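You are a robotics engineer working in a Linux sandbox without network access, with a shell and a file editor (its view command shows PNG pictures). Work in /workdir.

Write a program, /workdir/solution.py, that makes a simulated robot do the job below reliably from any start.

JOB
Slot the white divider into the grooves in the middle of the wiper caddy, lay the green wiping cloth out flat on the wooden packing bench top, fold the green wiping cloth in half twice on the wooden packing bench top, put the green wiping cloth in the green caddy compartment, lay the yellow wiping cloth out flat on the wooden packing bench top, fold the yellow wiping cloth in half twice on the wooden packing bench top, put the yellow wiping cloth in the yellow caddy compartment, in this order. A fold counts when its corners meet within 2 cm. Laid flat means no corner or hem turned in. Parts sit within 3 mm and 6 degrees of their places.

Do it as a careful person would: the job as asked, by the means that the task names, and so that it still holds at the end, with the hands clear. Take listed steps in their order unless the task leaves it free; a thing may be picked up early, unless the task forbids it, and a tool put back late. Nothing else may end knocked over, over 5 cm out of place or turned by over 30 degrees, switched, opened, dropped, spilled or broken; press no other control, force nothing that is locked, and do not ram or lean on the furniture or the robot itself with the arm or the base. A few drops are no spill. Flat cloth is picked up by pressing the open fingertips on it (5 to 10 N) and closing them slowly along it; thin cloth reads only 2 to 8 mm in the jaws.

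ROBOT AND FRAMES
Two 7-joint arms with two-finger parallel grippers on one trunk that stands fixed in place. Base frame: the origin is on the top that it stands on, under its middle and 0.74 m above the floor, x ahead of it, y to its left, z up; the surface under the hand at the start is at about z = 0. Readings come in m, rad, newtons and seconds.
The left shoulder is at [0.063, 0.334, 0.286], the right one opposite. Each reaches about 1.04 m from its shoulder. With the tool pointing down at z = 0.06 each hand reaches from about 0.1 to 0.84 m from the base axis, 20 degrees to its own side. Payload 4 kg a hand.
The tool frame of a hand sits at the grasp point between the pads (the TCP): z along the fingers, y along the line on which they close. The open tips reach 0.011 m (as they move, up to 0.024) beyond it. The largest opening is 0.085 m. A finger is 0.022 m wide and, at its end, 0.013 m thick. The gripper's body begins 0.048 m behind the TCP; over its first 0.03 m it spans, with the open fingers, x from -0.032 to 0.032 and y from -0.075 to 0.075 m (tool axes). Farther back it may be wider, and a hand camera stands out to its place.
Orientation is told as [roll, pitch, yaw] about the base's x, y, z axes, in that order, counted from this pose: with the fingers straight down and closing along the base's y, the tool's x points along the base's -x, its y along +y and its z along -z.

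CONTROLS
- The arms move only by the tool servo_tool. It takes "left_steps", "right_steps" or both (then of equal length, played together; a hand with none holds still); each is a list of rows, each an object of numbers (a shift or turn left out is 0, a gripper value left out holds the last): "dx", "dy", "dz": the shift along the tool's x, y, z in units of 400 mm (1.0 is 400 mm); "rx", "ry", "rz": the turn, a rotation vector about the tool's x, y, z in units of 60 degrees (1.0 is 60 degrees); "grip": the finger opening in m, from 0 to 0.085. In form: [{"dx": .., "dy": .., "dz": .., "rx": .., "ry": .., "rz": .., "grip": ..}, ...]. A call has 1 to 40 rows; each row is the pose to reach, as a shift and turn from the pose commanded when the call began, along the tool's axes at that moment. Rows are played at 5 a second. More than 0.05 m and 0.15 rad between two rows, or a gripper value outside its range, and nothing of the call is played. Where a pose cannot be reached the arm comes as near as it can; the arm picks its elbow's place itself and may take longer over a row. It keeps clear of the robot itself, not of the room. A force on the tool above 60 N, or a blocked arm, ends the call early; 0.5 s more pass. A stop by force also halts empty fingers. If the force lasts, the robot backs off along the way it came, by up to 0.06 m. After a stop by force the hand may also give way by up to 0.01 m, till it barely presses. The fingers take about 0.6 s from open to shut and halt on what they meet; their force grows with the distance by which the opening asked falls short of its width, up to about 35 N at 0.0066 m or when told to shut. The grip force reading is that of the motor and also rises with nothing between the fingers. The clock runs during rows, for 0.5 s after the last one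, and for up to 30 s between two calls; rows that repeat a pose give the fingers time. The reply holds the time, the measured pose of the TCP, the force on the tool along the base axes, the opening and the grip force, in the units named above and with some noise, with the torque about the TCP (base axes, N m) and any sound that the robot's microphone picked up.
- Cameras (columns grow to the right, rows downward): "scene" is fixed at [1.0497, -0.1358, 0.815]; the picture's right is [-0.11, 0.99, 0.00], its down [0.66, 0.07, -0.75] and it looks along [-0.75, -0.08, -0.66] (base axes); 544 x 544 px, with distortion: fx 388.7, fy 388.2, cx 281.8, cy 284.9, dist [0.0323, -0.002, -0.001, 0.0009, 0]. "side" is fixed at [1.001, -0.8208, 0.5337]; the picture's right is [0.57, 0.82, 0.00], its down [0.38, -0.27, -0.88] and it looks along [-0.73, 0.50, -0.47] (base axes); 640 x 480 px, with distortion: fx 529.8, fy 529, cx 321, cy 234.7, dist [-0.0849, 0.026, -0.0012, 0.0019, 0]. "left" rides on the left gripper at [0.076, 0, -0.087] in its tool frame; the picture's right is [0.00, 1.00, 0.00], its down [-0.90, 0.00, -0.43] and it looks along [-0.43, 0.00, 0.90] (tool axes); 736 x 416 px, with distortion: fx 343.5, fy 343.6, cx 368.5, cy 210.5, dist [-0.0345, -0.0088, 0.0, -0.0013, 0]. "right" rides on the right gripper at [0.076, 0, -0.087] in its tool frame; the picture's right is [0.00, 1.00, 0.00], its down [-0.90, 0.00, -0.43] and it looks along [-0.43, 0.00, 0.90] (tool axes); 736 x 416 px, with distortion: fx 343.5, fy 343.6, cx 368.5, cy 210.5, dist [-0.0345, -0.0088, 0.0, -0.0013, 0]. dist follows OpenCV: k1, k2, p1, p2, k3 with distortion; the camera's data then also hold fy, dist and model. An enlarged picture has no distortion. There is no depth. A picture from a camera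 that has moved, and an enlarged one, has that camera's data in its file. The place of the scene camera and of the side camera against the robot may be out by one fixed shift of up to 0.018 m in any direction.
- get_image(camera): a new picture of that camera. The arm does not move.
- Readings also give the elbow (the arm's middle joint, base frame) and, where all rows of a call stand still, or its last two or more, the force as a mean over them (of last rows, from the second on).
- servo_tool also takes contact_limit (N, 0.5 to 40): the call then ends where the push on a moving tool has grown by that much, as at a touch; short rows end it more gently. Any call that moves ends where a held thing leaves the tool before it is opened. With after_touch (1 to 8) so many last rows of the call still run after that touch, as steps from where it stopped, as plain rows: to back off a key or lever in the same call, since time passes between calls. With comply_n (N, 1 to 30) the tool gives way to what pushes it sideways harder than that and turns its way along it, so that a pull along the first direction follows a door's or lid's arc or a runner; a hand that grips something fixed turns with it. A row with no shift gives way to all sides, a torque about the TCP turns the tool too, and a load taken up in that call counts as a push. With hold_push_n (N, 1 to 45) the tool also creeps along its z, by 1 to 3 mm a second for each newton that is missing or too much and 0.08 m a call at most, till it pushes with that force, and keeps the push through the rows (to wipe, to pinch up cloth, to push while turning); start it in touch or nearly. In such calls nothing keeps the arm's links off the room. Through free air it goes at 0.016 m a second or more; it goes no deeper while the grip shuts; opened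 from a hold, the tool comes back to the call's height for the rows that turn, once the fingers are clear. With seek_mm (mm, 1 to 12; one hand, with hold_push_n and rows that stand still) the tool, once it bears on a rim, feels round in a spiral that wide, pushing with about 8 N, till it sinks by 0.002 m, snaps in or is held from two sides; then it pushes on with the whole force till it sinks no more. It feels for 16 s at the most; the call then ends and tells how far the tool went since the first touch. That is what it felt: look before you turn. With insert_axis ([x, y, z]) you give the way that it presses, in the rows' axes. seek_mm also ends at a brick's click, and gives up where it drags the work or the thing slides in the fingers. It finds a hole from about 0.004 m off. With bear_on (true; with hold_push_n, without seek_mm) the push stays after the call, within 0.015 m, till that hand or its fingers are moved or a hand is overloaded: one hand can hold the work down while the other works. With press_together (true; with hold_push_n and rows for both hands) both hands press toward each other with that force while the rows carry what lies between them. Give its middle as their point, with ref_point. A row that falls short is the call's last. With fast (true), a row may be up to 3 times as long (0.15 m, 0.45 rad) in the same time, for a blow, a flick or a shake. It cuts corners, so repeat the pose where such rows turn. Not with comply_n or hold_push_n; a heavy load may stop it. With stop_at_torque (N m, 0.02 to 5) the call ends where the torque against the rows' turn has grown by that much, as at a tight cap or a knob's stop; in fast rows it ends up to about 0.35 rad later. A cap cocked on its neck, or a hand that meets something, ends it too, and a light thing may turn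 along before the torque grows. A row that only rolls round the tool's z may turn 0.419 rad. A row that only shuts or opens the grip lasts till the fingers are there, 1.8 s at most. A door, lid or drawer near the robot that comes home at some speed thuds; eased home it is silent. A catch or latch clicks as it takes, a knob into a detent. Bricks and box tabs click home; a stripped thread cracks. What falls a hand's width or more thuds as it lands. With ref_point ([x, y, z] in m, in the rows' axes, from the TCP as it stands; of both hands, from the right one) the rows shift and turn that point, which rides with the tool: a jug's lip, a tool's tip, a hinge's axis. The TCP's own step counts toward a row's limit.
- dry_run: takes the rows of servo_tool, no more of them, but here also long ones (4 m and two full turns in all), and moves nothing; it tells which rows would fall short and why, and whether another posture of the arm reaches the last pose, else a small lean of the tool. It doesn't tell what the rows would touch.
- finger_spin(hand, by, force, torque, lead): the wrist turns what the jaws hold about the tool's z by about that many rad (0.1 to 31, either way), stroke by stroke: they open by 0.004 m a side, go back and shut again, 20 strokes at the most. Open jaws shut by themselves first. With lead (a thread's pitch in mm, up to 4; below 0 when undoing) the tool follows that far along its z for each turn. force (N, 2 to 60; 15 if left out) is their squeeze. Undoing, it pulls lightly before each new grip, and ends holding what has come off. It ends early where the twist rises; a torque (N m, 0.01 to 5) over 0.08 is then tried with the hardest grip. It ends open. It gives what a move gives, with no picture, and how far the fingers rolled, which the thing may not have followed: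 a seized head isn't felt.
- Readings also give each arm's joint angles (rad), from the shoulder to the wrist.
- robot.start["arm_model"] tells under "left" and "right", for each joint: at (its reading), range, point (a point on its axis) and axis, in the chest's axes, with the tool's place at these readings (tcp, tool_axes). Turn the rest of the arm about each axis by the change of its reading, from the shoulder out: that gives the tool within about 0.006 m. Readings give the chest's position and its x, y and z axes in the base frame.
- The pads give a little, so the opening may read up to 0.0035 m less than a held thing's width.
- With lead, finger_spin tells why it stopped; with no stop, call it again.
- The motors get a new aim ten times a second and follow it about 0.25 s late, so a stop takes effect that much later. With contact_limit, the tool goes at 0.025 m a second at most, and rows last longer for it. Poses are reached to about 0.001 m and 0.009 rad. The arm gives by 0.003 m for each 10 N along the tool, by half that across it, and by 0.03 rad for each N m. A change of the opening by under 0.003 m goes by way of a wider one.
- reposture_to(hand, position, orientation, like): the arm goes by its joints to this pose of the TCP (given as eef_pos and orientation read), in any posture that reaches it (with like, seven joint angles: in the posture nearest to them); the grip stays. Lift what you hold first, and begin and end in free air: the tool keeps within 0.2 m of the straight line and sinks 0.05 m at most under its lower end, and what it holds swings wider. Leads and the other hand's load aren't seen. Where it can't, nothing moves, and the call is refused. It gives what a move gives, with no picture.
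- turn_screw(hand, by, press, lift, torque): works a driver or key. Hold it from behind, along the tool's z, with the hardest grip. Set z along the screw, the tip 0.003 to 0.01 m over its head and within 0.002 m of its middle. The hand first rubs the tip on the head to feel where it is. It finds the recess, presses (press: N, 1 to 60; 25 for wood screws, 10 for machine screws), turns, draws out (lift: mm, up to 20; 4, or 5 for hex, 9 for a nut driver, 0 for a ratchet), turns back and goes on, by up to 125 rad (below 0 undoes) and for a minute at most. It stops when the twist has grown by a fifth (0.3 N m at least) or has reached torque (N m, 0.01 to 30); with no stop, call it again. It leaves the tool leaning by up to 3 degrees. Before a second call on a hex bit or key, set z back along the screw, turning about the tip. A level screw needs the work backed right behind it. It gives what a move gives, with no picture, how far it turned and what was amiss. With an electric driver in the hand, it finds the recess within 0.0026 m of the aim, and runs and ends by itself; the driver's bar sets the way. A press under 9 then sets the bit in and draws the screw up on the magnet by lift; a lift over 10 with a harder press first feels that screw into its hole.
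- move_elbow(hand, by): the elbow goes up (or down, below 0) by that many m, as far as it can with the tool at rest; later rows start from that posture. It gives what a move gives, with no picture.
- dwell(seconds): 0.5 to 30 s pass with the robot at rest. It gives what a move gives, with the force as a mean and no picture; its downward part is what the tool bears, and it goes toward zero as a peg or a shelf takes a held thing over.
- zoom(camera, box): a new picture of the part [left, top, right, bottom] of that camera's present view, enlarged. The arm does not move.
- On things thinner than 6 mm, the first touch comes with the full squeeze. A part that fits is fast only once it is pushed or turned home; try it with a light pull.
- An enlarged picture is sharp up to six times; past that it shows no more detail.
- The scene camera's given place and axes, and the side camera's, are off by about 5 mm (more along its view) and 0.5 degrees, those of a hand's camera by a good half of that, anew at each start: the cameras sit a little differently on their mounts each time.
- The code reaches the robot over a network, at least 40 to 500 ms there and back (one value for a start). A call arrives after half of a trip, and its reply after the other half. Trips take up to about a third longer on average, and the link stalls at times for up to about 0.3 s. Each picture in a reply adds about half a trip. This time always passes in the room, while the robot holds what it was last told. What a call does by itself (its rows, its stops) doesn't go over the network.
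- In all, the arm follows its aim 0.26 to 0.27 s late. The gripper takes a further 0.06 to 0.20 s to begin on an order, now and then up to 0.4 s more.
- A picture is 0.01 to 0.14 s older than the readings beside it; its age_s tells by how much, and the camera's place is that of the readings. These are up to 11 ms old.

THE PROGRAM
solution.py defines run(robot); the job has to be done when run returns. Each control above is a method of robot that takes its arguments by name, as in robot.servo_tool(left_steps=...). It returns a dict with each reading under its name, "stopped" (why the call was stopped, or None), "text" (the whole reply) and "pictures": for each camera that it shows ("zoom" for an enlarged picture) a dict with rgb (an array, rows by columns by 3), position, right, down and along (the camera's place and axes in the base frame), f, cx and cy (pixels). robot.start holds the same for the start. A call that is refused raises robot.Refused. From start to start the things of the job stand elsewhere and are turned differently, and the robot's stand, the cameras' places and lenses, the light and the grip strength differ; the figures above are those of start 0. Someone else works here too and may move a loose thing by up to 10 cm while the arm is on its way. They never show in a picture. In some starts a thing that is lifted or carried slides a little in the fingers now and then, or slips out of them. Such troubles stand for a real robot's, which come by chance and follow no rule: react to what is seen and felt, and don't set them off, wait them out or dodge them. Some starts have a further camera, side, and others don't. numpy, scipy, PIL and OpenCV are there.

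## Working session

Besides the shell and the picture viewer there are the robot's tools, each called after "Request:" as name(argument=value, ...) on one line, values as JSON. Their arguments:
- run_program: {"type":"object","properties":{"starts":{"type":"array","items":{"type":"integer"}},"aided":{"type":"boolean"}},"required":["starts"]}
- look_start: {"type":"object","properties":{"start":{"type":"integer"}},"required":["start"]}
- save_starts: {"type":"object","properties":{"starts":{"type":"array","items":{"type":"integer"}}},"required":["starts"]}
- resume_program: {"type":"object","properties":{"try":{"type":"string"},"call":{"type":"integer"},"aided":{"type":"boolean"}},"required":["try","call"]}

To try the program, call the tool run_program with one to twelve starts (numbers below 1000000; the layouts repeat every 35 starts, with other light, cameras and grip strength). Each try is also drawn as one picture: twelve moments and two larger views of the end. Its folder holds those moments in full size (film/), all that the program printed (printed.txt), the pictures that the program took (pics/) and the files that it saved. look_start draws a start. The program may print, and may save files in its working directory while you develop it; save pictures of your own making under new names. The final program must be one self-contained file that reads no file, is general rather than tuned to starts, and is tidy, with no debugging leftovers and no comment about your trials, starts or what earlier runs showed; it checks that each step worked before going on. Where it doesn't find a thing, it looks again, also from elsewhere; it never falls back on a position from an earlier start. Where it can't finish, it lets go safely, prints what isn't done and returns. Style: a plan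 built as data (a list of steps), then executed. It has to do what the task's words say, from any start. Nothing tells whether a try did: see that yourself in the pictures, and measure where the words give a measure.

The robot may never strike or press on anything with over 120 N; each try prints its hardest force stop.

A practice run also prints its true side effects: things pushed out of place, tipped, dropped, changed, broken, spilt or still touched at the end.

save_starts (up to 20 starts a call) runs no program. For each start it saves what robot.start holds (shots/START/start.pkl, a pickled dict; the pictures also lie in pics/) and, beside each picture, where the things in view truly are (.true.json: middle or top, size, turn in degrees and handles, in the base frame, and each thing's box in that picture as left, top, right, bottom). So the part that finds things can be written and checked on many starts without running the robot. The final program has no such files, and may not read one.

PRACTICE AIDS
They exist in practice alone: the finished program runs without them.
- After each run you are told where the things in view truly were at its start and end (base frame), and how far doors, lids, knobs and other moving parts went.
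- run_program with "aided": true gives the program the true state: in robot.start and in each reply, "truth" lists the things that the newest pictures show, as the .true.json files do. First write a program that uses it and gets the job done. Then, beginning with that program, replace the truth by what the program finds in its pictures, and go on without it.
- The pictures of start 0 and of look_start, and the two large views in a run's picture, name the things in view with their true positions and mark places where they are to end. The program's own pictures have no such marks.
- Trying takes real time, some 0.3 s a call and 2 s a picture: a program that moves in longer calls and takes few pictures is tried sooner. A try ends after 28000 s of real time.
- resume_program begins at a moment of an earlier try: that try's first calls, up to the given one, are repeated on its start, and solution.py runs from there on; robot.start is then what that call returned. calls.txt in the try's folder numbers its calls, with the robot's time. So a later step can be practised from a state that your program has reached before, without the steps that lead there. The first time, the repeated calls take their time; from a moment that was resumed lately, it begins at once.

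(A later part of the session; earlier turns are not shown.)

```bash
cd /workdir; cat src/c_job.py
```

```text
# ---------------------------------------------------------------- the job

class Job:
    """The steps of the job. Each one looks at its result and raises Trouble where that is not right."""

    def __init__(self, robot):
        self.bot = Bot(robot)
        self.where, self.half = {}, {}
        self.work = self.view = None

    # ------------------------------------------------------------ finding things

    def survey(self):
        """Finds the caddy and the cloths, and sets both hand cameras right by the bench's colour and the caddy's rim."""
        bot = self.bot
        for shift in ((0, 0), (0.05, -0.2), (0, 0.2)):
            spots = {"left": np.add((0.35, 0.22), shift), "right": np.add((0.33, -0.45), shift)}
            bot.move({h: (overhead(h, spots[h], 0.6, 0), WIDE) for h in HANDS})
            pics, bot.gains = {}, {}
            for h in HANDS:
                pic = bot.picture(h)
                bot.gains[h] = white_balance(pic, spots[h] * (1, 0.5))
                pics[h] = {**pic, "rgb": (pic["rgb"] * bot.gains[h]).astype(np.uint8)}
            score, centre, angle = best_match(pics["left"], spots["left"], RIM, 0.55, caddy_score)
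            if score > 0.7:
                break
        else:
            raise Trouble("the caddy was not found")
        self.where = {colour: spot_cloth(pics["right"], spots["right"], colour) for colour in COLOURS}
        found = []
        for side in (-1, 1):
            bot.move({"left": overhead("left", centre, 0.34, angle - side * np.pi / 2)}, hold=1)
            pic = bot.picture("left")
            found.append(measure_caddy(pic, centre, angle))
        self.place_caddy((found[0][0] + found[1][0]) / 2, (found[0][1] + found[1][1]) / 2)
        bot.calibrate("left", pic, found[1][0] - self.caddy)
        self.half = {colour: label_side(pic, self.caddy, self.angle, colour) for colour in COLOURS}
        pic = self.look_down("right", self.caddy, 0.4, self.angle + np.pi / 2)
        bot.calibrate("right", pic, measure_caddy(pic, self.caddy, self.angle)[0] - self.caddy)
        self.edge = front_edge(pic, np.array([self.caddy[0] + 0.1, self.wall - 0.06]))
        places = {side: np.array([self.edge - 0.16, self.caddy[1] + side * (self.caddy[1] - self.wall + 0.182)]) for side in (1, -1)}
        self.side = 1 if abs(places[1][1]) < abs(places[-1][1]) and bench_share(pics["left"], places[1]) > 0.8 else -1
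        self.work = places[self.side]
        note(bot, "caddy", r3(self.caddy), r3(self.angle), "edge", r3(self.edge), r3(self.work), r3(bench_share(pics["left"], places[1])), "bias", {h: r3(v) for h, v in bot.bias.items()})  # dev

    def place_caddy(self, centre, angle):
        self.caddy, self.angle = centre, angle
        self.axes = np.array([along(angle), along(angle + np.pi / 2)])
        self.wall = centre[1] - np.abs(self.axes[:, 1]) @ CADDY / 2

    def view_caddy(self):
        """A close picture of the caddy, from which its place is taken anew."""
        pic = self.look_down("left", self.caddy, 0.34, self.angle - np.pi / 2)
        self.place_caddy(*measure_caddy(pic, self.caddy, self.angle))
        return pic

    def find_caddy_again(self):
        pic = self.look_down("left", self.caddy, 0.55, 0)
        self.place_caddy(*best_match(pic, self.caddy, RIM, 0.36, caddy_score)[1:])
        self.view_caddy()
        note(self.bot, "caddy", r3(self.caddy), r3(self.angle))  # dev

    @staticmethod
    def parked(hand):
        """Where a hand waits while the other one works."""
        return Pose((0.5, 0.55 if hand == "left" else -0.38, 0.32), np.pi + 0.6)

    def look_down(self, hand, spot, height, facing, box=None):
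        """A picture from that hand's camera, with the other hand out of the way."""
        self.bot.move({h: (overhead(h, spot, height, facing) if h == hand else self.parked(h), WIDE) for h in HANDS}, hold=1)
        pic = self.bot.picture(hand, box)
        for h in HANDS:
            self.bot.settle(h)
        return pic

    def look_over(self, spot, height, box=None):
        if spot[1] > 0.12:
            return self.look_down("left", spot, height, np.pi / 2 if spot[1] < 0.3 else 0, box)
        return self.look_down("right", spot, height, 0, box)

    def search(self, colour):
        for y in (-0.5, -0.1, 0.25):
            spot = np.array([0.33, self.caddy[1] + y])
            found = spot_cloth(self.look_over(spot, 0.6), spot, colour)
            if found is not None:
                return found
        raise Trouble(f"the {colour} cloth was not found")

    def look(self, colour, z=0.002, first=0.5, close=False):
        """A view from above with the whole cloth in it."""
        shots = [(0.36, CLOSE_BOX)] * 2 * close + [(height, BOX) for height in (first, 0.55, 0.6, 0.6, 0.6)]
        for height, box in shots:
            spot = self.search(colour) if self.where[colour] is None else self.where[colour]
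            pic = self.look_over(spot, height, box)
            view = Lying(pic, colour, spot, z)
            self.where[colour] = view.centre if view.found else None
            if view.found and view.whole:
                self.view = view
                draw(self.bot, view, colour[0])  # dev
                fine(pic, view, z, colour)  # dev
                return view
        raise Trouble(f"the {colour} cloth could not be seen whole")

    def is_clear(self, pose, opening):
        """Whether a hand in that pose keeps off the caddy's walls, the divider and the robot's feet."""
        points = hand_outline(pose, opening)
        x, y = np.abs((points[points[:, 2] < RIM + 0.006, :2] - self.caddy) @ self.axes.T).T
        outside = (x > CADDY[0] / 2 + 0.008) | (y > CADDY[1] / 2 + 0.008)
        inside = (x > 0.016) & (x < CADDY[0] / 2 - 0.012) & (y < CADDY[1] / 2 - 0.012)
        feet = np.array([*(SHOULDER[h][:2] for h in HANDS), (0, 0)])
        return (outside.all() or inside.all()) and np.linalg.norm(points[:, None, :2] - feet, axis=-1).min() > 0.09

    # ------------------------------------------------------------ the divider

    def find_divider(self):
        for shift in ((0, 0.15), (0.08, -0.1), (-0.05, 0.3)):
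            pic = self.look_down("left", self.caddy + shift, 0.55, 0)
            score, centre, angle = best_match(pic, self.caddy, 0.03, 0.48, divider_score)
            if score > 35:
                return centre, angle
        raise Trouble("the divider was not found")

    def size_up_divider(self, centre, angle, z):
        out = bearing("left", centre)
        self.bot.move({"left": (overhead("left", centre, 0.34, out + wrap(angle + np.pi / 2 - out, np.pi)), WIDE)}, hold=1)
        found = measure_divider(self.bot.picture("left"), centre, angle, z)
        note(self.bot, "divider", np.round(np.r_[found[0], np.degrees(found[1]), found[2:]], 4).tolist())  # dev
        return found

    def take_divider(self):
        """Grasps the standing divider by its middle. Gives the grab, and the length that the divider showed."""
        bot = self.bot
        centre, angle, length, _ = self.size_up_divider(*self.find_divider(), DIVIDER[2])
        if abs(length - DIVIDER[0]) > 0.012:
            raise Trouble("the divider does not look right")
        grab = Pose(at(centre, 0.012), jaw_yaw("left", centre, angle + np.pi / 2))
        bot.move({"left": (grab.by(0.11 * UP), 0.045)})
        again = measure_divider(bot.picture("left"), centre, angle)
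        if distance(again[0], centre) > 0.004 or abs(wrap(again[1] - angle, np.pi)) > 0.05:
            raise Trouble("the divider has moved")
        bot.move({"left": grab.by(0.036 * UP)})
        if bot.move({"left": grab}, contact_limit=5):
            raise Trouble("the fingers met something on their way to the divider")
        bot.grip(0, "left")
        if abs(bot.gap("left") - DIVIDER[1]) > 0.006:
            bot.grip(0.045, "left")
            raise Trouble("the divider was missed")
        return grab, length

    def slot_divider(self):
        bot = self.bot
        grab, length = self.take_divider()
        try:
            self.lower_into_grooves(grab)
        except Trouble:
            if bot.holds("left"):
                bot.rise(0.085, "left")
                bot.move({"left": grab.by(0.075 * UP)}, {"left": grab.by(0.03 * UP)}, step=0.03)
                bot.move({"left": grab.by(-0.004 * UP)}, contact_limit=12)
            raise
        finally:
            bot.grip(0.035, "left")
            bot.rise(0.1, "left")
        pic = self.view_caddy()
        centre, angle, seen, _ = measure_divider(pic, self.caddy, self.angle + np.pi / 2, RIM)
        note(bot, "seated", np.round(np.r_[centre - self.caddy, wrap(angle - self.angle - np.pi / 2, np.pi), seen - length], 4).tolist())  # dev
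        if distance(centre, self.caddy) > 0.003 or abs(wrap(angle - self.angle - np.pi / 2, np.pi)) > 0.05 or abs(seen - length) > 0.005:
            raise Trouble("the divider does not sit in its grooves")

    def lower_into_grooves(self, grab):
        """One end goes in first and is eased against its wall, which lines the other end up."""
        bot, way = self.bot, self.axes[1]
        slot = Pose(at(self.caddy, 0.016), jaw_yaw("left", self.caddy, self.angle))

        def over(shift, aside, z, tilt=0.0):
            return {"left": Pose(slot.p + at((aside, shift) @ self.axes, z), slot.yaw, -way * tilt)}

        bot.move({"left": grab.by(0.072 * UP)}, over(-0.003, 0, 0.068, 0.045), step=0.03)
        for aside in (0, -0.0018, 0.0018):
            bot.move(over(-0.003, aside, 0.048, 0.045), hold=1)
            if bot.move(over(-0.003, aside, 0.0365, 0.045), contact_limit=6):
                note(bot, "in touch", r3(bot.aim["left"].p))  # dev
                continue
            bot.move(over(0.002, aside, 0.0365, 0.045), step=0.002, hold=1)
            bot.move(over(0.0015, aside, 0.031), over(0.0005, aside, 0.02), over(0.0005, aside, -0.004), contact_limit=8)
            note(bot, "in", r3(bot.aim["left"].p), bot.last["left_ft_force"])  # dev
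            if bot.aim["left"].p[2] > slot.p[2] + 0.004:
                stuck, swings = bot.aim["left"], 0.025 * np.sin(np.linspace(0, 2 * np.pi, 25))
                bot.play({"left": [(Pose(stuck.p + at(self.axes[0] * s * DIVIDER[0] / 2), stuck.yaw + s), None) for s in swings]}, hold_push_n=7)
                bot.move(over(0, aside, -0.004), contact_limit=8)
                note(bot, "in wiggled", r3(bot.aim["left"].p), bot.last["left_ft_force"])  # dev
            if bot.aim["left"].p[2] < slot.p[2] + 0.004:
                return
            break
        raise Trouble("the divider did not go down in its grooves")

    # ------------------------------------------------------------ handling cloth

    def pinch_pose(self, hand, spot, closing, near=None, leaning=(0.0, 0.0)):
        """Both fingertips on the bench about that spot, or None where the hand cannot get there."""
        side, yaw = np.array([-closing[1], closing[0]]), jaw_yaw(hand, spot, heading(closing), near)
        for lean in sorted(np.arange(-0.54, 0.55, 0.02), key=lambda lean: abs(lean - side @ leaning)):
            pose = Pose(at(spot + np.clip(lean / 20, -0.006, 0.006) * side, 0.011 * abs(np.sin(lean))), yaw, side * lean)
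            if 0.252 < stretch(hand, pose) and stretch(hand, pose.by(0.03 * UP)) < 0.722 and self.is_clear(pose, PINCH):
                return pose
        return None

    def pinch_pair(self, spots, closings, turn=0.0):
        """Pinch poses for both hands that leave the wrists room to carry the cloth to the work place, or None."""
        def strain(yaw):
            return max(abs(yaw + t - np.pi - bearing(h, p)) for h in HANDS for p, t in ((spots[h], 0), (self.work, turn)))

        line = unit(spots["left"] - spots["right"])
        leans = splay({"left": spots["left"] - 0.012 * line, "right": spots["right"]})
        yaw = min(heading(line) + np.pi * np.arange(-1, 4), key=strain)
        grabs = {h: self.pinch_pose(h, spots[h], closings[h], yaw, leans[h]) for h in HANDS}
        crowded = any(distance(spots[a], SHOULDER[b][:2]) < 0.21 for a, b in (HANDS, HANDS[::-1]))
        if None in grabs.values() or strain(yaw) > 2.85 or crowded:
            return None
        left, right = (grabs[h].p[:2] - 0.12 * grabs[h].lean for h in HANDS)
        return grabs if (left - right) @ line > CAMERA_ROOM - 0.008 else None

    def approach(self, grabs, opening):
        """Brings the fingertips to just above those poses."""
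        def above(pose, z):
            return pose.by(z * UP + pose.R[:, 2] * shortfall(opening))

        idle = {h: self.parked(h) for h in HANDS if not self.bot.holds(h)}
        self.bot.move(idle | {h: (within_reach(h, above(g, 0.1)), opening) for h, g in grabs.items()},
                      *({h: above(g, z) for h, g in grabs.items()} for z in (0.04, 0.02, 0.008)))

    def press(self, grabs, opening):
        """Sets the open fingertips down on the cloth."""
        if grabs is None or None in grabs.values():
            raise Trouble("the cloth is out of reach")
        self.approach(grabs, opening)
        self.bot.play({h: [(self.bot.aim[h].by(-0.004 * UP), opening)] * 6 for h in grabs}, hold_push_n=PUSH)

    def gather(self, paths):
        """Closes the pressed fingertips along those paths and checks that they have caught cloth."""
        bot = self.bot
        bot.play({h: path + path[-1:] for h, path in paths.items()}, hold_push_n=PUSH)
        bot.move({h: (bot.aim[h], 0) for h in paths}, hold=1)
        note(bot, "pinch", [(h[0], r3(bot.aim[h].p), r3(bot.aim[h].lean), bot.gap(h)) for h in paths])  # dev
        if not bot.holds(*paths):
            bot.grip(PINCH, *paths)
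            raise Trouble("a pinch missed the cloth")

    def pinch(self, grabs):
        self.press(grabs, PINCH)
        self.gather({h: [(self.bot.aim[h], gap) for gap in np.linspace(PINCH, 0, 9)[1:]] for h in grabs})

    def carry(self, held, *stops, step=0.03, hold=0):
        """Moves held poses as one body: their middle to each (x, y, z) in turn, turned by a fourth value if given."""
        middle, legs = np.mean([pose.p for pose in held.values()], 0), []
        for stop in stops:
            turn = sum(stop[3:])
            places = {h: stop[:3] + turned(turn) @ at(pose.p - middle) for h, pose in held.items()}
            legs.append({h: within_reach(h, Pose(places[h], held[h].yaw + turn, lean)) for h, lean in splay(places).items()})
        self.bot.move(*legs, step=step, hold=hold)
        if not self.bot.holds(*held):
            raise Trouble("the cloth slipped out of the fingers")

    def shake(self, *hands):
        """Shakes the hanging cloth up and down to loosen its folds."""
        bot = self.bot
        bot.play({h: [(within_reach(h, bot.aim[h].by(z * UP)), 0) for z in (0.11, 0) * 3 + (0, 0)] for h in hands}, fast=True)

    def held(self, *hands):
        return {h: self.bot.aim[h] for h in hands}

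    def draw_in(self, held, length, margin, low, aside=0.0):
        """Hangs cloth of that length beyond the bench's front edge and draws it in over it, which opens out its corners."""
< truncated lines 274-307 >
...tart, SHOULDER[h][:2]) - 0.45)):
                pose = self.pinch_pose(hand, start, way)
                end = pose and pose.by(at(way * width / 2))
                if pose and self.is_clear(end, width) and 0.245 < stretch(hand, end) < 0.725:
                    note(self.bot, "IRON", hand, r3(way), width)  # dev
                    mark({hand: pose})  # dev
                    self.approach({hand: pose}, 0.004)
                    self.spread({hand: pose}, way, [(gap, gap / 2) for gap in np.linspace(0.004, width, 10)])
                    return True
        return False

    def drop(self, way, *hands):
        """Opens the fingers just above the bench and draws them off the cloth."""
        bot = self.bot
        bot.grip(0.035, *hands)
        bot.move(*({h: within_reach(h, bot.aim[h].by(at(way * 0.015, z))) for h in hands} for z in (0.02, 0.12)))

    def let_go(self):
        """Puts down whatever the hands hold and takes them up."""
        bot = self.bot
        for hand in HANDS:
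            if not bot.holds(hand):
                with suppress(Trouble):
                    if hand in bot.shut:
                        bot.grip(0.05, hand)
                    bot.rise(0.15, hand)
                    bot.move({hand: self.parked(hand)})
        holding = [h for h in HANDS if bot.holds(h)]
        with suppress(Trouble):
            if any(bot.aim[h].p[2] > 0.13 or bot.aim[h].p[0] > self.edge - 0.03 for h in holding):
                bot.rise(0.42, *holding)
                self.draw_in(self.held(*holding), SIDE, 0.04, 0.04)
        for hand in holding:
            with suppress(Trouble):
                bot.grip(0.05, hand)
                bot.rise(0.18, hand)
        for hand in HANDS:
            bot.settle(hand)

    # ------------------------------------------------------------ laying a cloth out flat

    def lay_flat(self, colour):
        """Unfolds the cloth round by round: by one edge while it is a heap, then by a hem, and at last by strokes."""
        avoid, spin, strokes = [], 0.0, 0
        for _ in range(ROUNDS):
            view = self.look(colour)
            if self.is_flat(view) and self.fold_grabs(view):
                note(self.bot, "FLAT")  # dev
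                return
            try:
                strokes += 1
                crease = strokes < 3 and self.choose_crease(view)
                if crease and self.iron(*crease):
                    continue
                hem = self.choose_hem(view, avoid, spin)
                grabs, strokes = hem[0] if hem else self.choose_edge(view, avoid), 0
                avoid += [grab.p[:2] for grab in grabs.values()]
                self.pinch(grabs)
                self.where[colour] = self.work
                if hem:
                    self.lay_by_hem(*hem[1:], bunched=view.area < 0.85 * SIDE ** 2)
                else:
                    self.trail(*grabs)
                avoid, spin = [self.bot.aim[h].p[:2] for h in grabs], hem[1] if hem else 0.0
            except Trouble as trouble:
                note(self.bot, "TROUBLE", trouble)  # dev
                self.let_go()
        raise Trouble(f"the {colour} cloth would not lie flat")

    @staticmethod
    def is_flat(view):
        size, (stray, blunt) = view.box()[2], view.misfit()
        square = np.abs(size - SIDE).max() < 0.012 and np.ptp(size) < 0.009 and stray < 0.009 and blunt < 0.011
        return square and view.tips()[0][0] < 0.0065 and view.relief() < 0.3

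    @staticmethod
    def choose_crease(view):
        """The place of a crease or a curled corner that a stroke may take out, and the stroke's way, or None."""
        if view.area < 0.88 * SIDE ** 2 or view.box()[2].min() < SIDE - 0.035:
            return None
        (missing, tip, out), (place, way) = view.tips()[0], view.lump()
        if view.relief() > 0.22:
            at_corner = missing > 0.0065 and distance(place, tip) < 0.035
            outward = np.linalg.norm(view.outline - place - 0.03 * way, axis=1).min() < 0.035
            return (place, out) if at_corner else (place, way) if outward and view.misfit()[1] < 0.04 else None
        return (tip - 0.01 * out, out) if 0.0065 < missing < 0.016 and view.misfit()[0] < 0.012 else None

    def choose_hem(self, view, avoid, spin):
        """The best hem that both hands can take: their grabs, the turn that sets it along y, and the way to draw it.
        A cloth that is nearly flat goes round by quarter turns, so that each hem in its turn trails over the bench's edge."""
        options = []
        for flaw, *ends in view.hems():
            tried = [sum(distance(end[0], spot) < 0.055 for spot in avoid) for end in ends]
            for left, right in (ends, ends[::-1]):
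                line = left[0] - right[0]
                turn, way = wrap(np.pi / 2 - heading(line)), np.sign(cross(line, left[2]))
                cost = flaw + 0.8 * way + 0.5 * sum(tried) + 2.5 * min(tried)
                if view.area < 0.8 * SIDE ** 2:
                    cost += 0.4 * abs(turn)
                else:
                    cost += 2.0 * (way > 0) + 1.2 * (abs(turn) < 0.8) + 0.7 * (turn * spin < -1)
                if abs(turn) < 1.9 and cost < 12.5:
                    options.append((cost, dict(zip(HANDS, (left, right))), turn, way))
        for cost, ends, turn, way in sorted(options, key=lambda option: option[0]):
            spots = {h: tip + INSET @ (u, v) for h, (tip, u, v) in ends.items()}
            grabs = min(map(view.room_at, spots.values())) > 0.03 and self.pinch_pair(spots, {h: end[2] for h, end in ends.items()}, turn)
            if grabs:
                note(self.bot, "RELAY cost", r3(cost), "span", r3(distance(*(e[0] for e in ends.values()))), "turn", r3(turn), "way", way)  # dev
                mark(grabs)  # dev
                return grabs, turn, way
        return None

    def choose_edge(self, view, avoid):
        """A grab for one hand alone: on a smooth piece of the cloth's edge, or else in its middle."""
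        places = [(30, view.centre, along(angle)) for angle in np.arange(4) * np.pi / 4]
        for index in range(0, len(view.outline), 8):
            site = view.edge(index, 1)
            u, v = site.ways(1)
            places.append((site.flaw, site.tip + 0.022 * u + 0.015 * v, u))
        for flaw, spot, u in sorted(places, key=lambda place: place[0] + 40 * (view.room_at(place[1]) < 0.035)
                                    + 3 * sum(distance(place[1], other) < 0.05 for other in avoid)):
            for hand in ("right", "left"):
                grab = self.pinch_pose(hand, spot, u)
                if grab is not None:
                    note(self.bot, "PICK flaw", r3(flaw), hand)  # dev
                    mark({hand: grab})  # dev
                    return {hand: grab}
        raise Trouble("the cloth is out of reach")

    def lay_by_hem(self, turn, way, bunched):
        """Lifts the pinched hem and lays the cloth down anew."""
        held = self.held(*HANDS)
        start = (held["left"].p + held["right"].p)[:2] / 2
        path = ((0, 0.05), (0.1, 0.13), (0.4, 0.22), (0.7, 0.28), (1, 0.3))
        self.carry(held, *((*(start + (self.work - start) * s), z, turn * s) for s, z in path), step=0.04)
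        if bunched:
            self.shake(*HANDS)
        if way < 0:
            unheld = max(SIDE - 2 * INSET[0] - distance(held["left"].p, held["right"].p), 0)
            self.draw_in(self.held(*HANDS), SIDE - INSET[1] - PINCH / 2, 0.003 + 0.25 * unheld, 0.024)
        else:
            self.draw_out(self.held(*HANDS))
        self.smooth_out(along(0) * way, *HANDS)

    def trail(self, hand):
        """Shakes the cloth out from one hand and trails it over the bench's edge, so that a corner shows."""
        bot = self.bot
        start = bot.aim[hand]
        high = Pose((self.work[0], start.p[1], 0.36), bearing(hand, self.work) + np.pi)
        bot.move(*({hand: within_reach(hand, pose)} for pose in (start.by(0.2 * UP), high)))
        self.shake(hand)
        self.carry(self.held(hand), at(high.p, 0.42))
        self.draw_in(self.held(hand), SIDE, 0.07, 0.03)
        self.drop(-along(0), hand)

    # ------------------------------------------------------------ folding and stowing

    def fold_grabs(self, view):
        centre, (u, v), size = view.box()
        return self.pinch_pair({h: centre + s * v * (size[1] / 2 - 0.013) for h, s in zip(HANDS, (1, -1))}, {h: u for h in HANDS})

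    def strip_gap(self, colour, size):
        """Looks at the cloth that has been folded once, to that size, and tells how far apart its corners are."""
        view = self.look(colour, 0.0034, 0.36)
        note(self.bot, "STRIP extra", r3(view.box()[2] - size), "overhang", r3(view.overhang(size)), "gap", r3(view.corner_gap(along(0))))  # dev
        if (view.box()[2] - size).min() < -0.014 or view.misfit()[1] > 0.02:
            return SIDE
        return max(view.overhang(size), view.corner_gap(along(0)))

    def stack_gap(self, colour, way, z=0.007):
        """The same for the cloth that has been folded twice and has its corners that way."""
        view = self.look(colour, z, 0.36, close=True)
        size, gap = view.box()[2], view.corner_gap(way)
        note(self.bot, "STACK size", r3(size), "gap", r3(gap), "misfit", r3(view.misfit()), "relief", r3(view.relief()))  # dev
        snap(self.bot, "folded", [*view.centre, z], 0.095, cam="scene")  # dev
        return gap if 0.114 < size.min() and size.max() < 0.153 and view.misfit()[0] < 0.025 and view.relief() < 0.5 else SIDE

    def fold_once(self, colour):
        """Lifts the cloth by its middle line, so that the halves come together, and lays them down."""
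        centre, (u, _), size = self.view.box()
        self.pinch(self.fold_grabs(self.view))
        self.carry(self.held(*HANDS), (*centre, 0.125), (*centre, 0.14, -heading(u)), step=0.025)
        self.draw_in(self.held(*HANDS), (SIDE - PINCH) / 2, 0.035, 0.012, 0.027 * self.side)
        self.drop(-along(0), *HANDS)
        self.where[colour] = np.array([self.edge - 0.1, self.work[1] + 0.027 * self.side])
        if self.strip_gap(colour, size * (0.5, 1)) > CORNER_GAPS[0]:
            raise Trouble("the corners do not meet")

    def clasp(self, rim, inward, bite, layers):
        """Pins folded cloth with one finger and pushes its rim up against it with the other one.
        The hand tilts as the fingers close, so that one bears on the cloth and one on the bench."""
        def lean(gap):
            step = layers * LAYER * np.interp(gap / bite, (0.25, 0.7, 1), (1.33, 1.05, 0.9))
            return inward * min(step / (min(gap, bite) + 0.008), 0.15)

        bot, opening = self.bot, bite + 0.01
        spot = rim + inward * (bite - opening / 2)
        grab = Pose(at(spot, 0.002), jaw_yaw("left", spot, heading(inward), np.pi), inward * layers * LAYER / (opening + 0.008))
        self.press({"left": grab if self.is_clear(grab, opening) else None}, opening)
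        start = bot.aim["left"]
        trim = start.lean - grab.lean - inward * YIELD * cross(inward, np.array(bot.last["left_moment"]))
        note(bot, "m", r3(cross(inward, np.array(bot.last["left_moment"]))))  # dev
        self.gather({"left": [(Pose(start.p + at(inward * 0.45 * (opening - max(gap, 0.004))), start.yaw, trim + lean(gap)), gap)
                              for gap in np.linspace(opening, 0, round(opening / 0.004) + 1)[1:]]})
        own(bot, "left", "clasp")  # dev
        bot.move({"left": Pose(bot.aim["left"].p + 0.012 * UP, start.yaw)}, hold=1)
        note(bot, "clasped", bot.gap("left"), bot.last["left_finger_force"])  # dev

    def arc(self, middle, way, path):
        """Carries the clasped cloth through points that are given by their distance from `middle` along `way`, and their height."""
        self.carry(self.held("left"), *(at(middle + way * s, z) for s, z in path), step=0.02, hold=1)

    def fold_again(self, colour):
        """Turns the strip's end that is next to the caddy over onto the other end.
        The fingers open as they go on, and lay the clasped part down ahead."""
        bot = self.bot
        middle, (_, v), size = self.view.box()
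        way, reach = self.side * v, size[1] / 2 - END_BITE
        self.clasp(middle - way * size[1] / 2, way, END_BITE, 2)
        self.arc(middle, way, [(-reach, 0.015), (-0.75 * reach, 0.05)])
        note(bot, "lifted", bot.gap("left"), bot.last["left_finger_force"])  # dev
        raw(bot, "left", "lift", middle, way, reach, colour)  # dev
        path = ((-0.35, 0.085), (0.1, 0.095), (0.55, 0.065), (0.92, 0.03), (1.02, 0.012))
        self.arc(middle, way, [(s * reach, z) for s, z in path])
        note(bot, "placed", bot.gap("left"), bot.last["left_finger_force"])  # dev
        raw(bot, "left", "placed", middle, way, reach, colour)  # dev
        bot.play({"left": [(bot.aim["left"].by(at(way * (gap - 0.006) / 2)), gap) for gap in (0.014, 0.022, 0.03, 0.03)]})
        bot.move(*({"left": bot.aim["left"].by(at(way * s, z))} for s, z in ((0.012, 0.006), (0.035, 0.016), (0.04, 0.12))), step=0.02)
        self.where[colour] = middle + way * SIDE / 4
        if self.stack_gap(colour, way) > CORNER_GAPS[1]:
            raise Trouble("the corners do not meet")

    def unclasp(self, way):
        """Opens the fingers while they go on that way, so that the fold falls forward, and takes them up."""
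        bot = self.bot
        bot.play({"left": [(bot.aim["left"].by(at(way * (gap - 0.012) / 3)), gap) for gap in (0.02, 0.028, 0.036, 0.044, 0.044)]})
        bot.move(*({"left": bot.aim["left"].by(at(way * s, z))} for s, z in ((0.002, 0.012), (0.015, 0.035), (0.015, 0.13))), step=0.025)

    def stow(self, colour):
        """Draws the folded cloth by its last fold over the rim into its compartment."""
        self.find_caddy_again()
        centre, (_, v), size = self.look(colour, 0.007, 0.36).box()
        goal, way = self.caddy + self.half[colour] * self.axes[0] * (CADDY[0] / 4 + 0.002), -self.side * self.axes[1]
        self.clasp(centre - self.side * v * size[1] / 2, self.side * v, FOLD_BITE, 4)
        self.carry(self.held("left"), (*(goal - 0.19 * way), 0.018, heading(self.axes[1]) - heading(v)), step=0.02)
        self.arc(goal, way, [(-0.15, 0.035), (-0.115, 0.06), (-0.07, 0.06), (-0.023, 0.04), (0.012, 0.025), (0.027, 0.014)])
        note(self.bot, "inside", self.bot.gap("left"), self.bot.last["left_finger_force"])  # dev
        self.unclasp(way)
        self.where[colour] = goal
        gap = self.stack_gap(colour, -way, 0.011)
        note(self.bot, "STOW off", r3(self.view.centre - goal), r3(np.abs((self.view.outline - goal) @ self.axes.T).max(0)))  # dev
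        if np.abs((self.view.outline - goal) @ self.axes.T).max() > CADDY[1] / 2:
            raise Trouble("the cloth is not inside its compartment")
        if gap > CORNER_GAPS[1] + 0.001:
            raise Trouble("the fold has come apart")
```

```bash
cd /workdir; sed -n 272,310p src/c_job.py; cat src/d_plan.py; cat src/z_dev.py
```

```text
    def draw_in(self, held, length, margin, low, aside=0.0):
        """Hangs cloth of that length beyond the bench's front edge and draws it in over it, which opens out its corners."""
        y, top = self.work[1] + aside, max(pose.p[2] for pose in held.values())
        self.carry(held, (self.edge + 0.043, y, top), step=0.04, hold=2)
        path = ((-0.043, 0.92 * length), (0.33 * length, 0.54 * length), (0.8 * length, low + 0.016), (length + margin, low))
        self.carry(held, *((self.edge - back, y, z) for back, z in path), step=0.027, hold=1)

    def draw_out(self, held):
        """Lays the hanging cloth down from the back of the work place to its front."""
        end = self.edge - 0.057
        self.carry(held, (end - 0.3, self.work[1], 0.28), step=0.04, hold=2)
        path = ((0.3, 0.26), (0.22, 0.23), (0.12, 0.125), (0.03, 0.045), (0, 0.03))
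        self.carry(held, *((end - back, self.work[1], z) for back, z in path), step=0.027, hold=1)

    def spread(self, poses, way, strokes):
        """Presses the fingertips on the bench and plays strokes of (opening, shift along `way`)."""
        def pressed(pose, gap, shift):
            return pose.to(at(pose.p[:2] + way * shift, 0.011 * np.sin(np.linalg.norm(pose.lean)) - 0.001 - shortfall(gap))), gap

        self.bot.play({h: [pressed(pose, *s) for s in (strokes[0], *strokes, strokes[-1])] for h, pose in poses.items()})
        note(self.bot, "spread", [(r3(self.bot.aim[h].p[2]), self.bot.last[h + "_ft_force"][2]) for h in poses])  # dev
        self.bot.rise(0.12, *poses)

    def smooth_out(self, way, *hands):
        """Lets go at the bench: the margin is laid down ahead, and the opening fingers smooth the pinched crest out."""
        bot = self.bot
        bot.move(*({h: bot.aim[h].to(at(bot.aim[h].p[:2] - way * back, z)) for h in hands} for back, z in ((0.004, 0.014), (0.01, 0.005))))
        strokes = [(0, 0), (0, 0.007), (0, 0.014)] + [(gap, 0.014 + gap / 2) for gap in np.linspace(0.007, 0.056, 8)]
        room = max(s for s in np.linspace(0, 1, 6) if not s or all(stretch(h, bot.aim[h].by(at(way * 0.04 * s))) > 0.235 for h in hands))
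        self.spread(self.held(*hands), way, [(gap, shift * room) for gap, shift in strokes])

    def iron(self, place, way):
        """Holds the cloth with one finger and strokes a crease out with the other one. Tells whether there was room."""
        start = place - 0.028 * way
        for width in (0.08, 0.068, 0.056):
            for hand in sorted(HANDS, key=lambda h: abs(distance(start, SHOULDER[h][:2]) - 0.45)):
                pose = self.pinch_pose(hand, start, way)
                end = pose and pose.by(at(way * width / 2))
                if pose and self.is_clear(end, width) and 0.245 < stretch(hand, end) < 0.725:
# ---------------------------------------------------------------- the plan

COLOURS = ("green", "yellow")

# Each step: what it is, what does it and with what, how many steps to go back when it fails, how often it may fail.
PLAN = [
    ("find the caddy and the cloths", Job.survey, (), 0, 3),
    ("slot the divider into the caddy", Job.slot_divider, (), 1, 8),
]
for _colour in COLOURS:
    PLAN += [
        (f"lay the {_colour} cloth out flat", Job.lay_flat, (_colour,), 0, 1),
        (f"fold the {_colour} cloth in half", Job.fold_once, (_colour,), 1, 4),
        (f"fold the {_colour} cloth in half again", Job.fold_again, (_colour,), 2, 4),
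        (f"put the {_colour} cloth in its compartment", Job.stow, (_colour,), 3, 3),
    ]


def run(robot):
    job, index, failures = Job(robot), 0, [0] * len(PLAN)
    while index < len(PLAN):
        text, action, arguments, back, allowed = PLAN[index]
        try:
            note(job.bot, "STEP", text)  # dev
            action(job, *arguments)
            index += 1
        except (Trouble, robot.Refused) as trouble:
            print(f"Could not {text}: {trouble}.")
            note(job.bot, "FAILED", trouble)  # dev
            job.let_go()
            failures[index] += 1
            if failures[index] > allowed:
                break
            index -= back
    for text, *_ in PLAN[index:]:
        print("Not done:", text)


_LOG = open("log.txt", "a")
_N = [0]
_CAM = {}
def r3(x):
    return np.round(np.array(x, float), 3).tolist()
def note(bot, *a):
    print(f"[{bot.last['time_s']:.0f}]", *a, file=_LOG, flush=True)
def keep(im, tag):
    _N[0] += 1
    cv2.imwrite(f"v{_N[0]:02d}_{tag}.png", im)
    return _N[0]
def draw(bot, view, tag):
    m = view.map
    im = np.ascontiguousarray(m.rgb[..., ::-1].transpose(1, 0, 2)[::-1, ::-1])
    P = lambda p: tuple(int(round(300 - x * 1000)) for x in (np.asarray(p)[:2] - m.centre)[::-1])
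    for c in view.corners[:5]:
        cv2.circle(im, P(c.tip), 2, (0, 0, 255), -1)
        x, y = P(c.tip - 0.016 * unit(c.back + c.ahead))
        cv2.putText(im, f"{c.flaw:.1f}", (x - 14, y + 5), 0, 0.6, (255, 0, 0), 1, cv2.LINE_AA)
    x, y = np.clip(P(view.centre), 200, 400)
    n = keep(im[y - 200:y + 200, x - 200:x + 200], tag)
    _CAM["last"] = (im, P, x, y, f"v{n:02d}_{tag}.png")
    note(bot, f"look {n} {tag} area {view.area / SIDE ** 2:.3f} at {r3(view.centre)} flaws {np.round([c.flaw for c in view.corners[:4]], 1).tolist()} hems {np.round([h[0] for h in view.hems()[:1]], 1).tolist()} box {r3(view.box()[2])} misfit {r3(view.misfit())} relief {view.relief():.2f}")
def mark(grabs):
    im, P, x, y, name = _CAM["last"]
    for h, g in grabs.items():
        cv2.line(im, P(g.p + g.R[:, 1] * PINCH / 2), P(g.p - g.R[:, 1] * PINCH / 2), (0, 0, 255) if h == "left" else (255, 0, 255), 3)
    cv2.imwrite(name, im[y - 200:y + 200, x - 200:x + 200])
def snap(bot, tag, point, half=0.22, cam=None):
    cam = cam or SIDE_CAM(bot)
    pic = bot.robot.start["pictures"].get(cam) or _CAM.get(cam) or _CAM.setdefault(cam, bot.picture(cam))
    u = project(pic, point); r = half * pic["f"] / distance(point, pic["position"])
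    H, W = pic["rgb"].shape[:2]
    u = np.clip(u, r, [W - r, H - r])
    keep(cv2.resize(bot.picture(cam, [int(v) for v in (*(u - r), *(u + r))])["rgb"][..., ::-1], (400, 400)), tag)
_run = run
def run(robot):
    import traceback
    try:
        _run(robot)
    except Exception as e:
        print(traceback.format_exc()[-900:], file=_LOG, flush=True); print("EXC", repr(e)[:150])
def SIDE_CAM(bot):
    if "has" not in _CAM:
        try: _CAM["side"] = bot.picture("side"); _CAM["has"] = True
        except Exception: _CAM["has"] = False
    return "side" if _CAM["has"] else "scene"
def fine(pic, view, z, colour):
    import pickle
    pickle.dump(({**pic, "rgb": cv2.imencode(".jpg", pic["rgb"], [1, 96])[1]}, colour, view.map.centre, z), open(f"w{_N[0]:02d}.pkl", "wb"))
    if z > 0.005:
        keep(np.ascontiguousarray(Map(pic, view.centre, z, 0.1, 0.0005).rgb[..., ::-1].transpose(1, 0, 2)[::-1, ::-1]), "fine")
def own(bot, h, tag):
    keep(cv2.resize(bot.picture(h, [160, 0, 576, 416])["rgb"][..., ::-1], (400, 400)), tag)
def raw(bot, h, tag, *extra):
    import pickle
    pic = bot.picture(h)
    n = keep(cv2.resize(pic["rgb"][:, 160:576, ::-1], (400, 400)), tag)
    pickle.dump(({**pic, "rgb": cv2.imencode(".jpg", pic["rgb"], [1, 96])[1]}, bot.aim[h].p, bot.gap(h), *extra), open(f"r{n:02d}.pkl", "wb"))
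```

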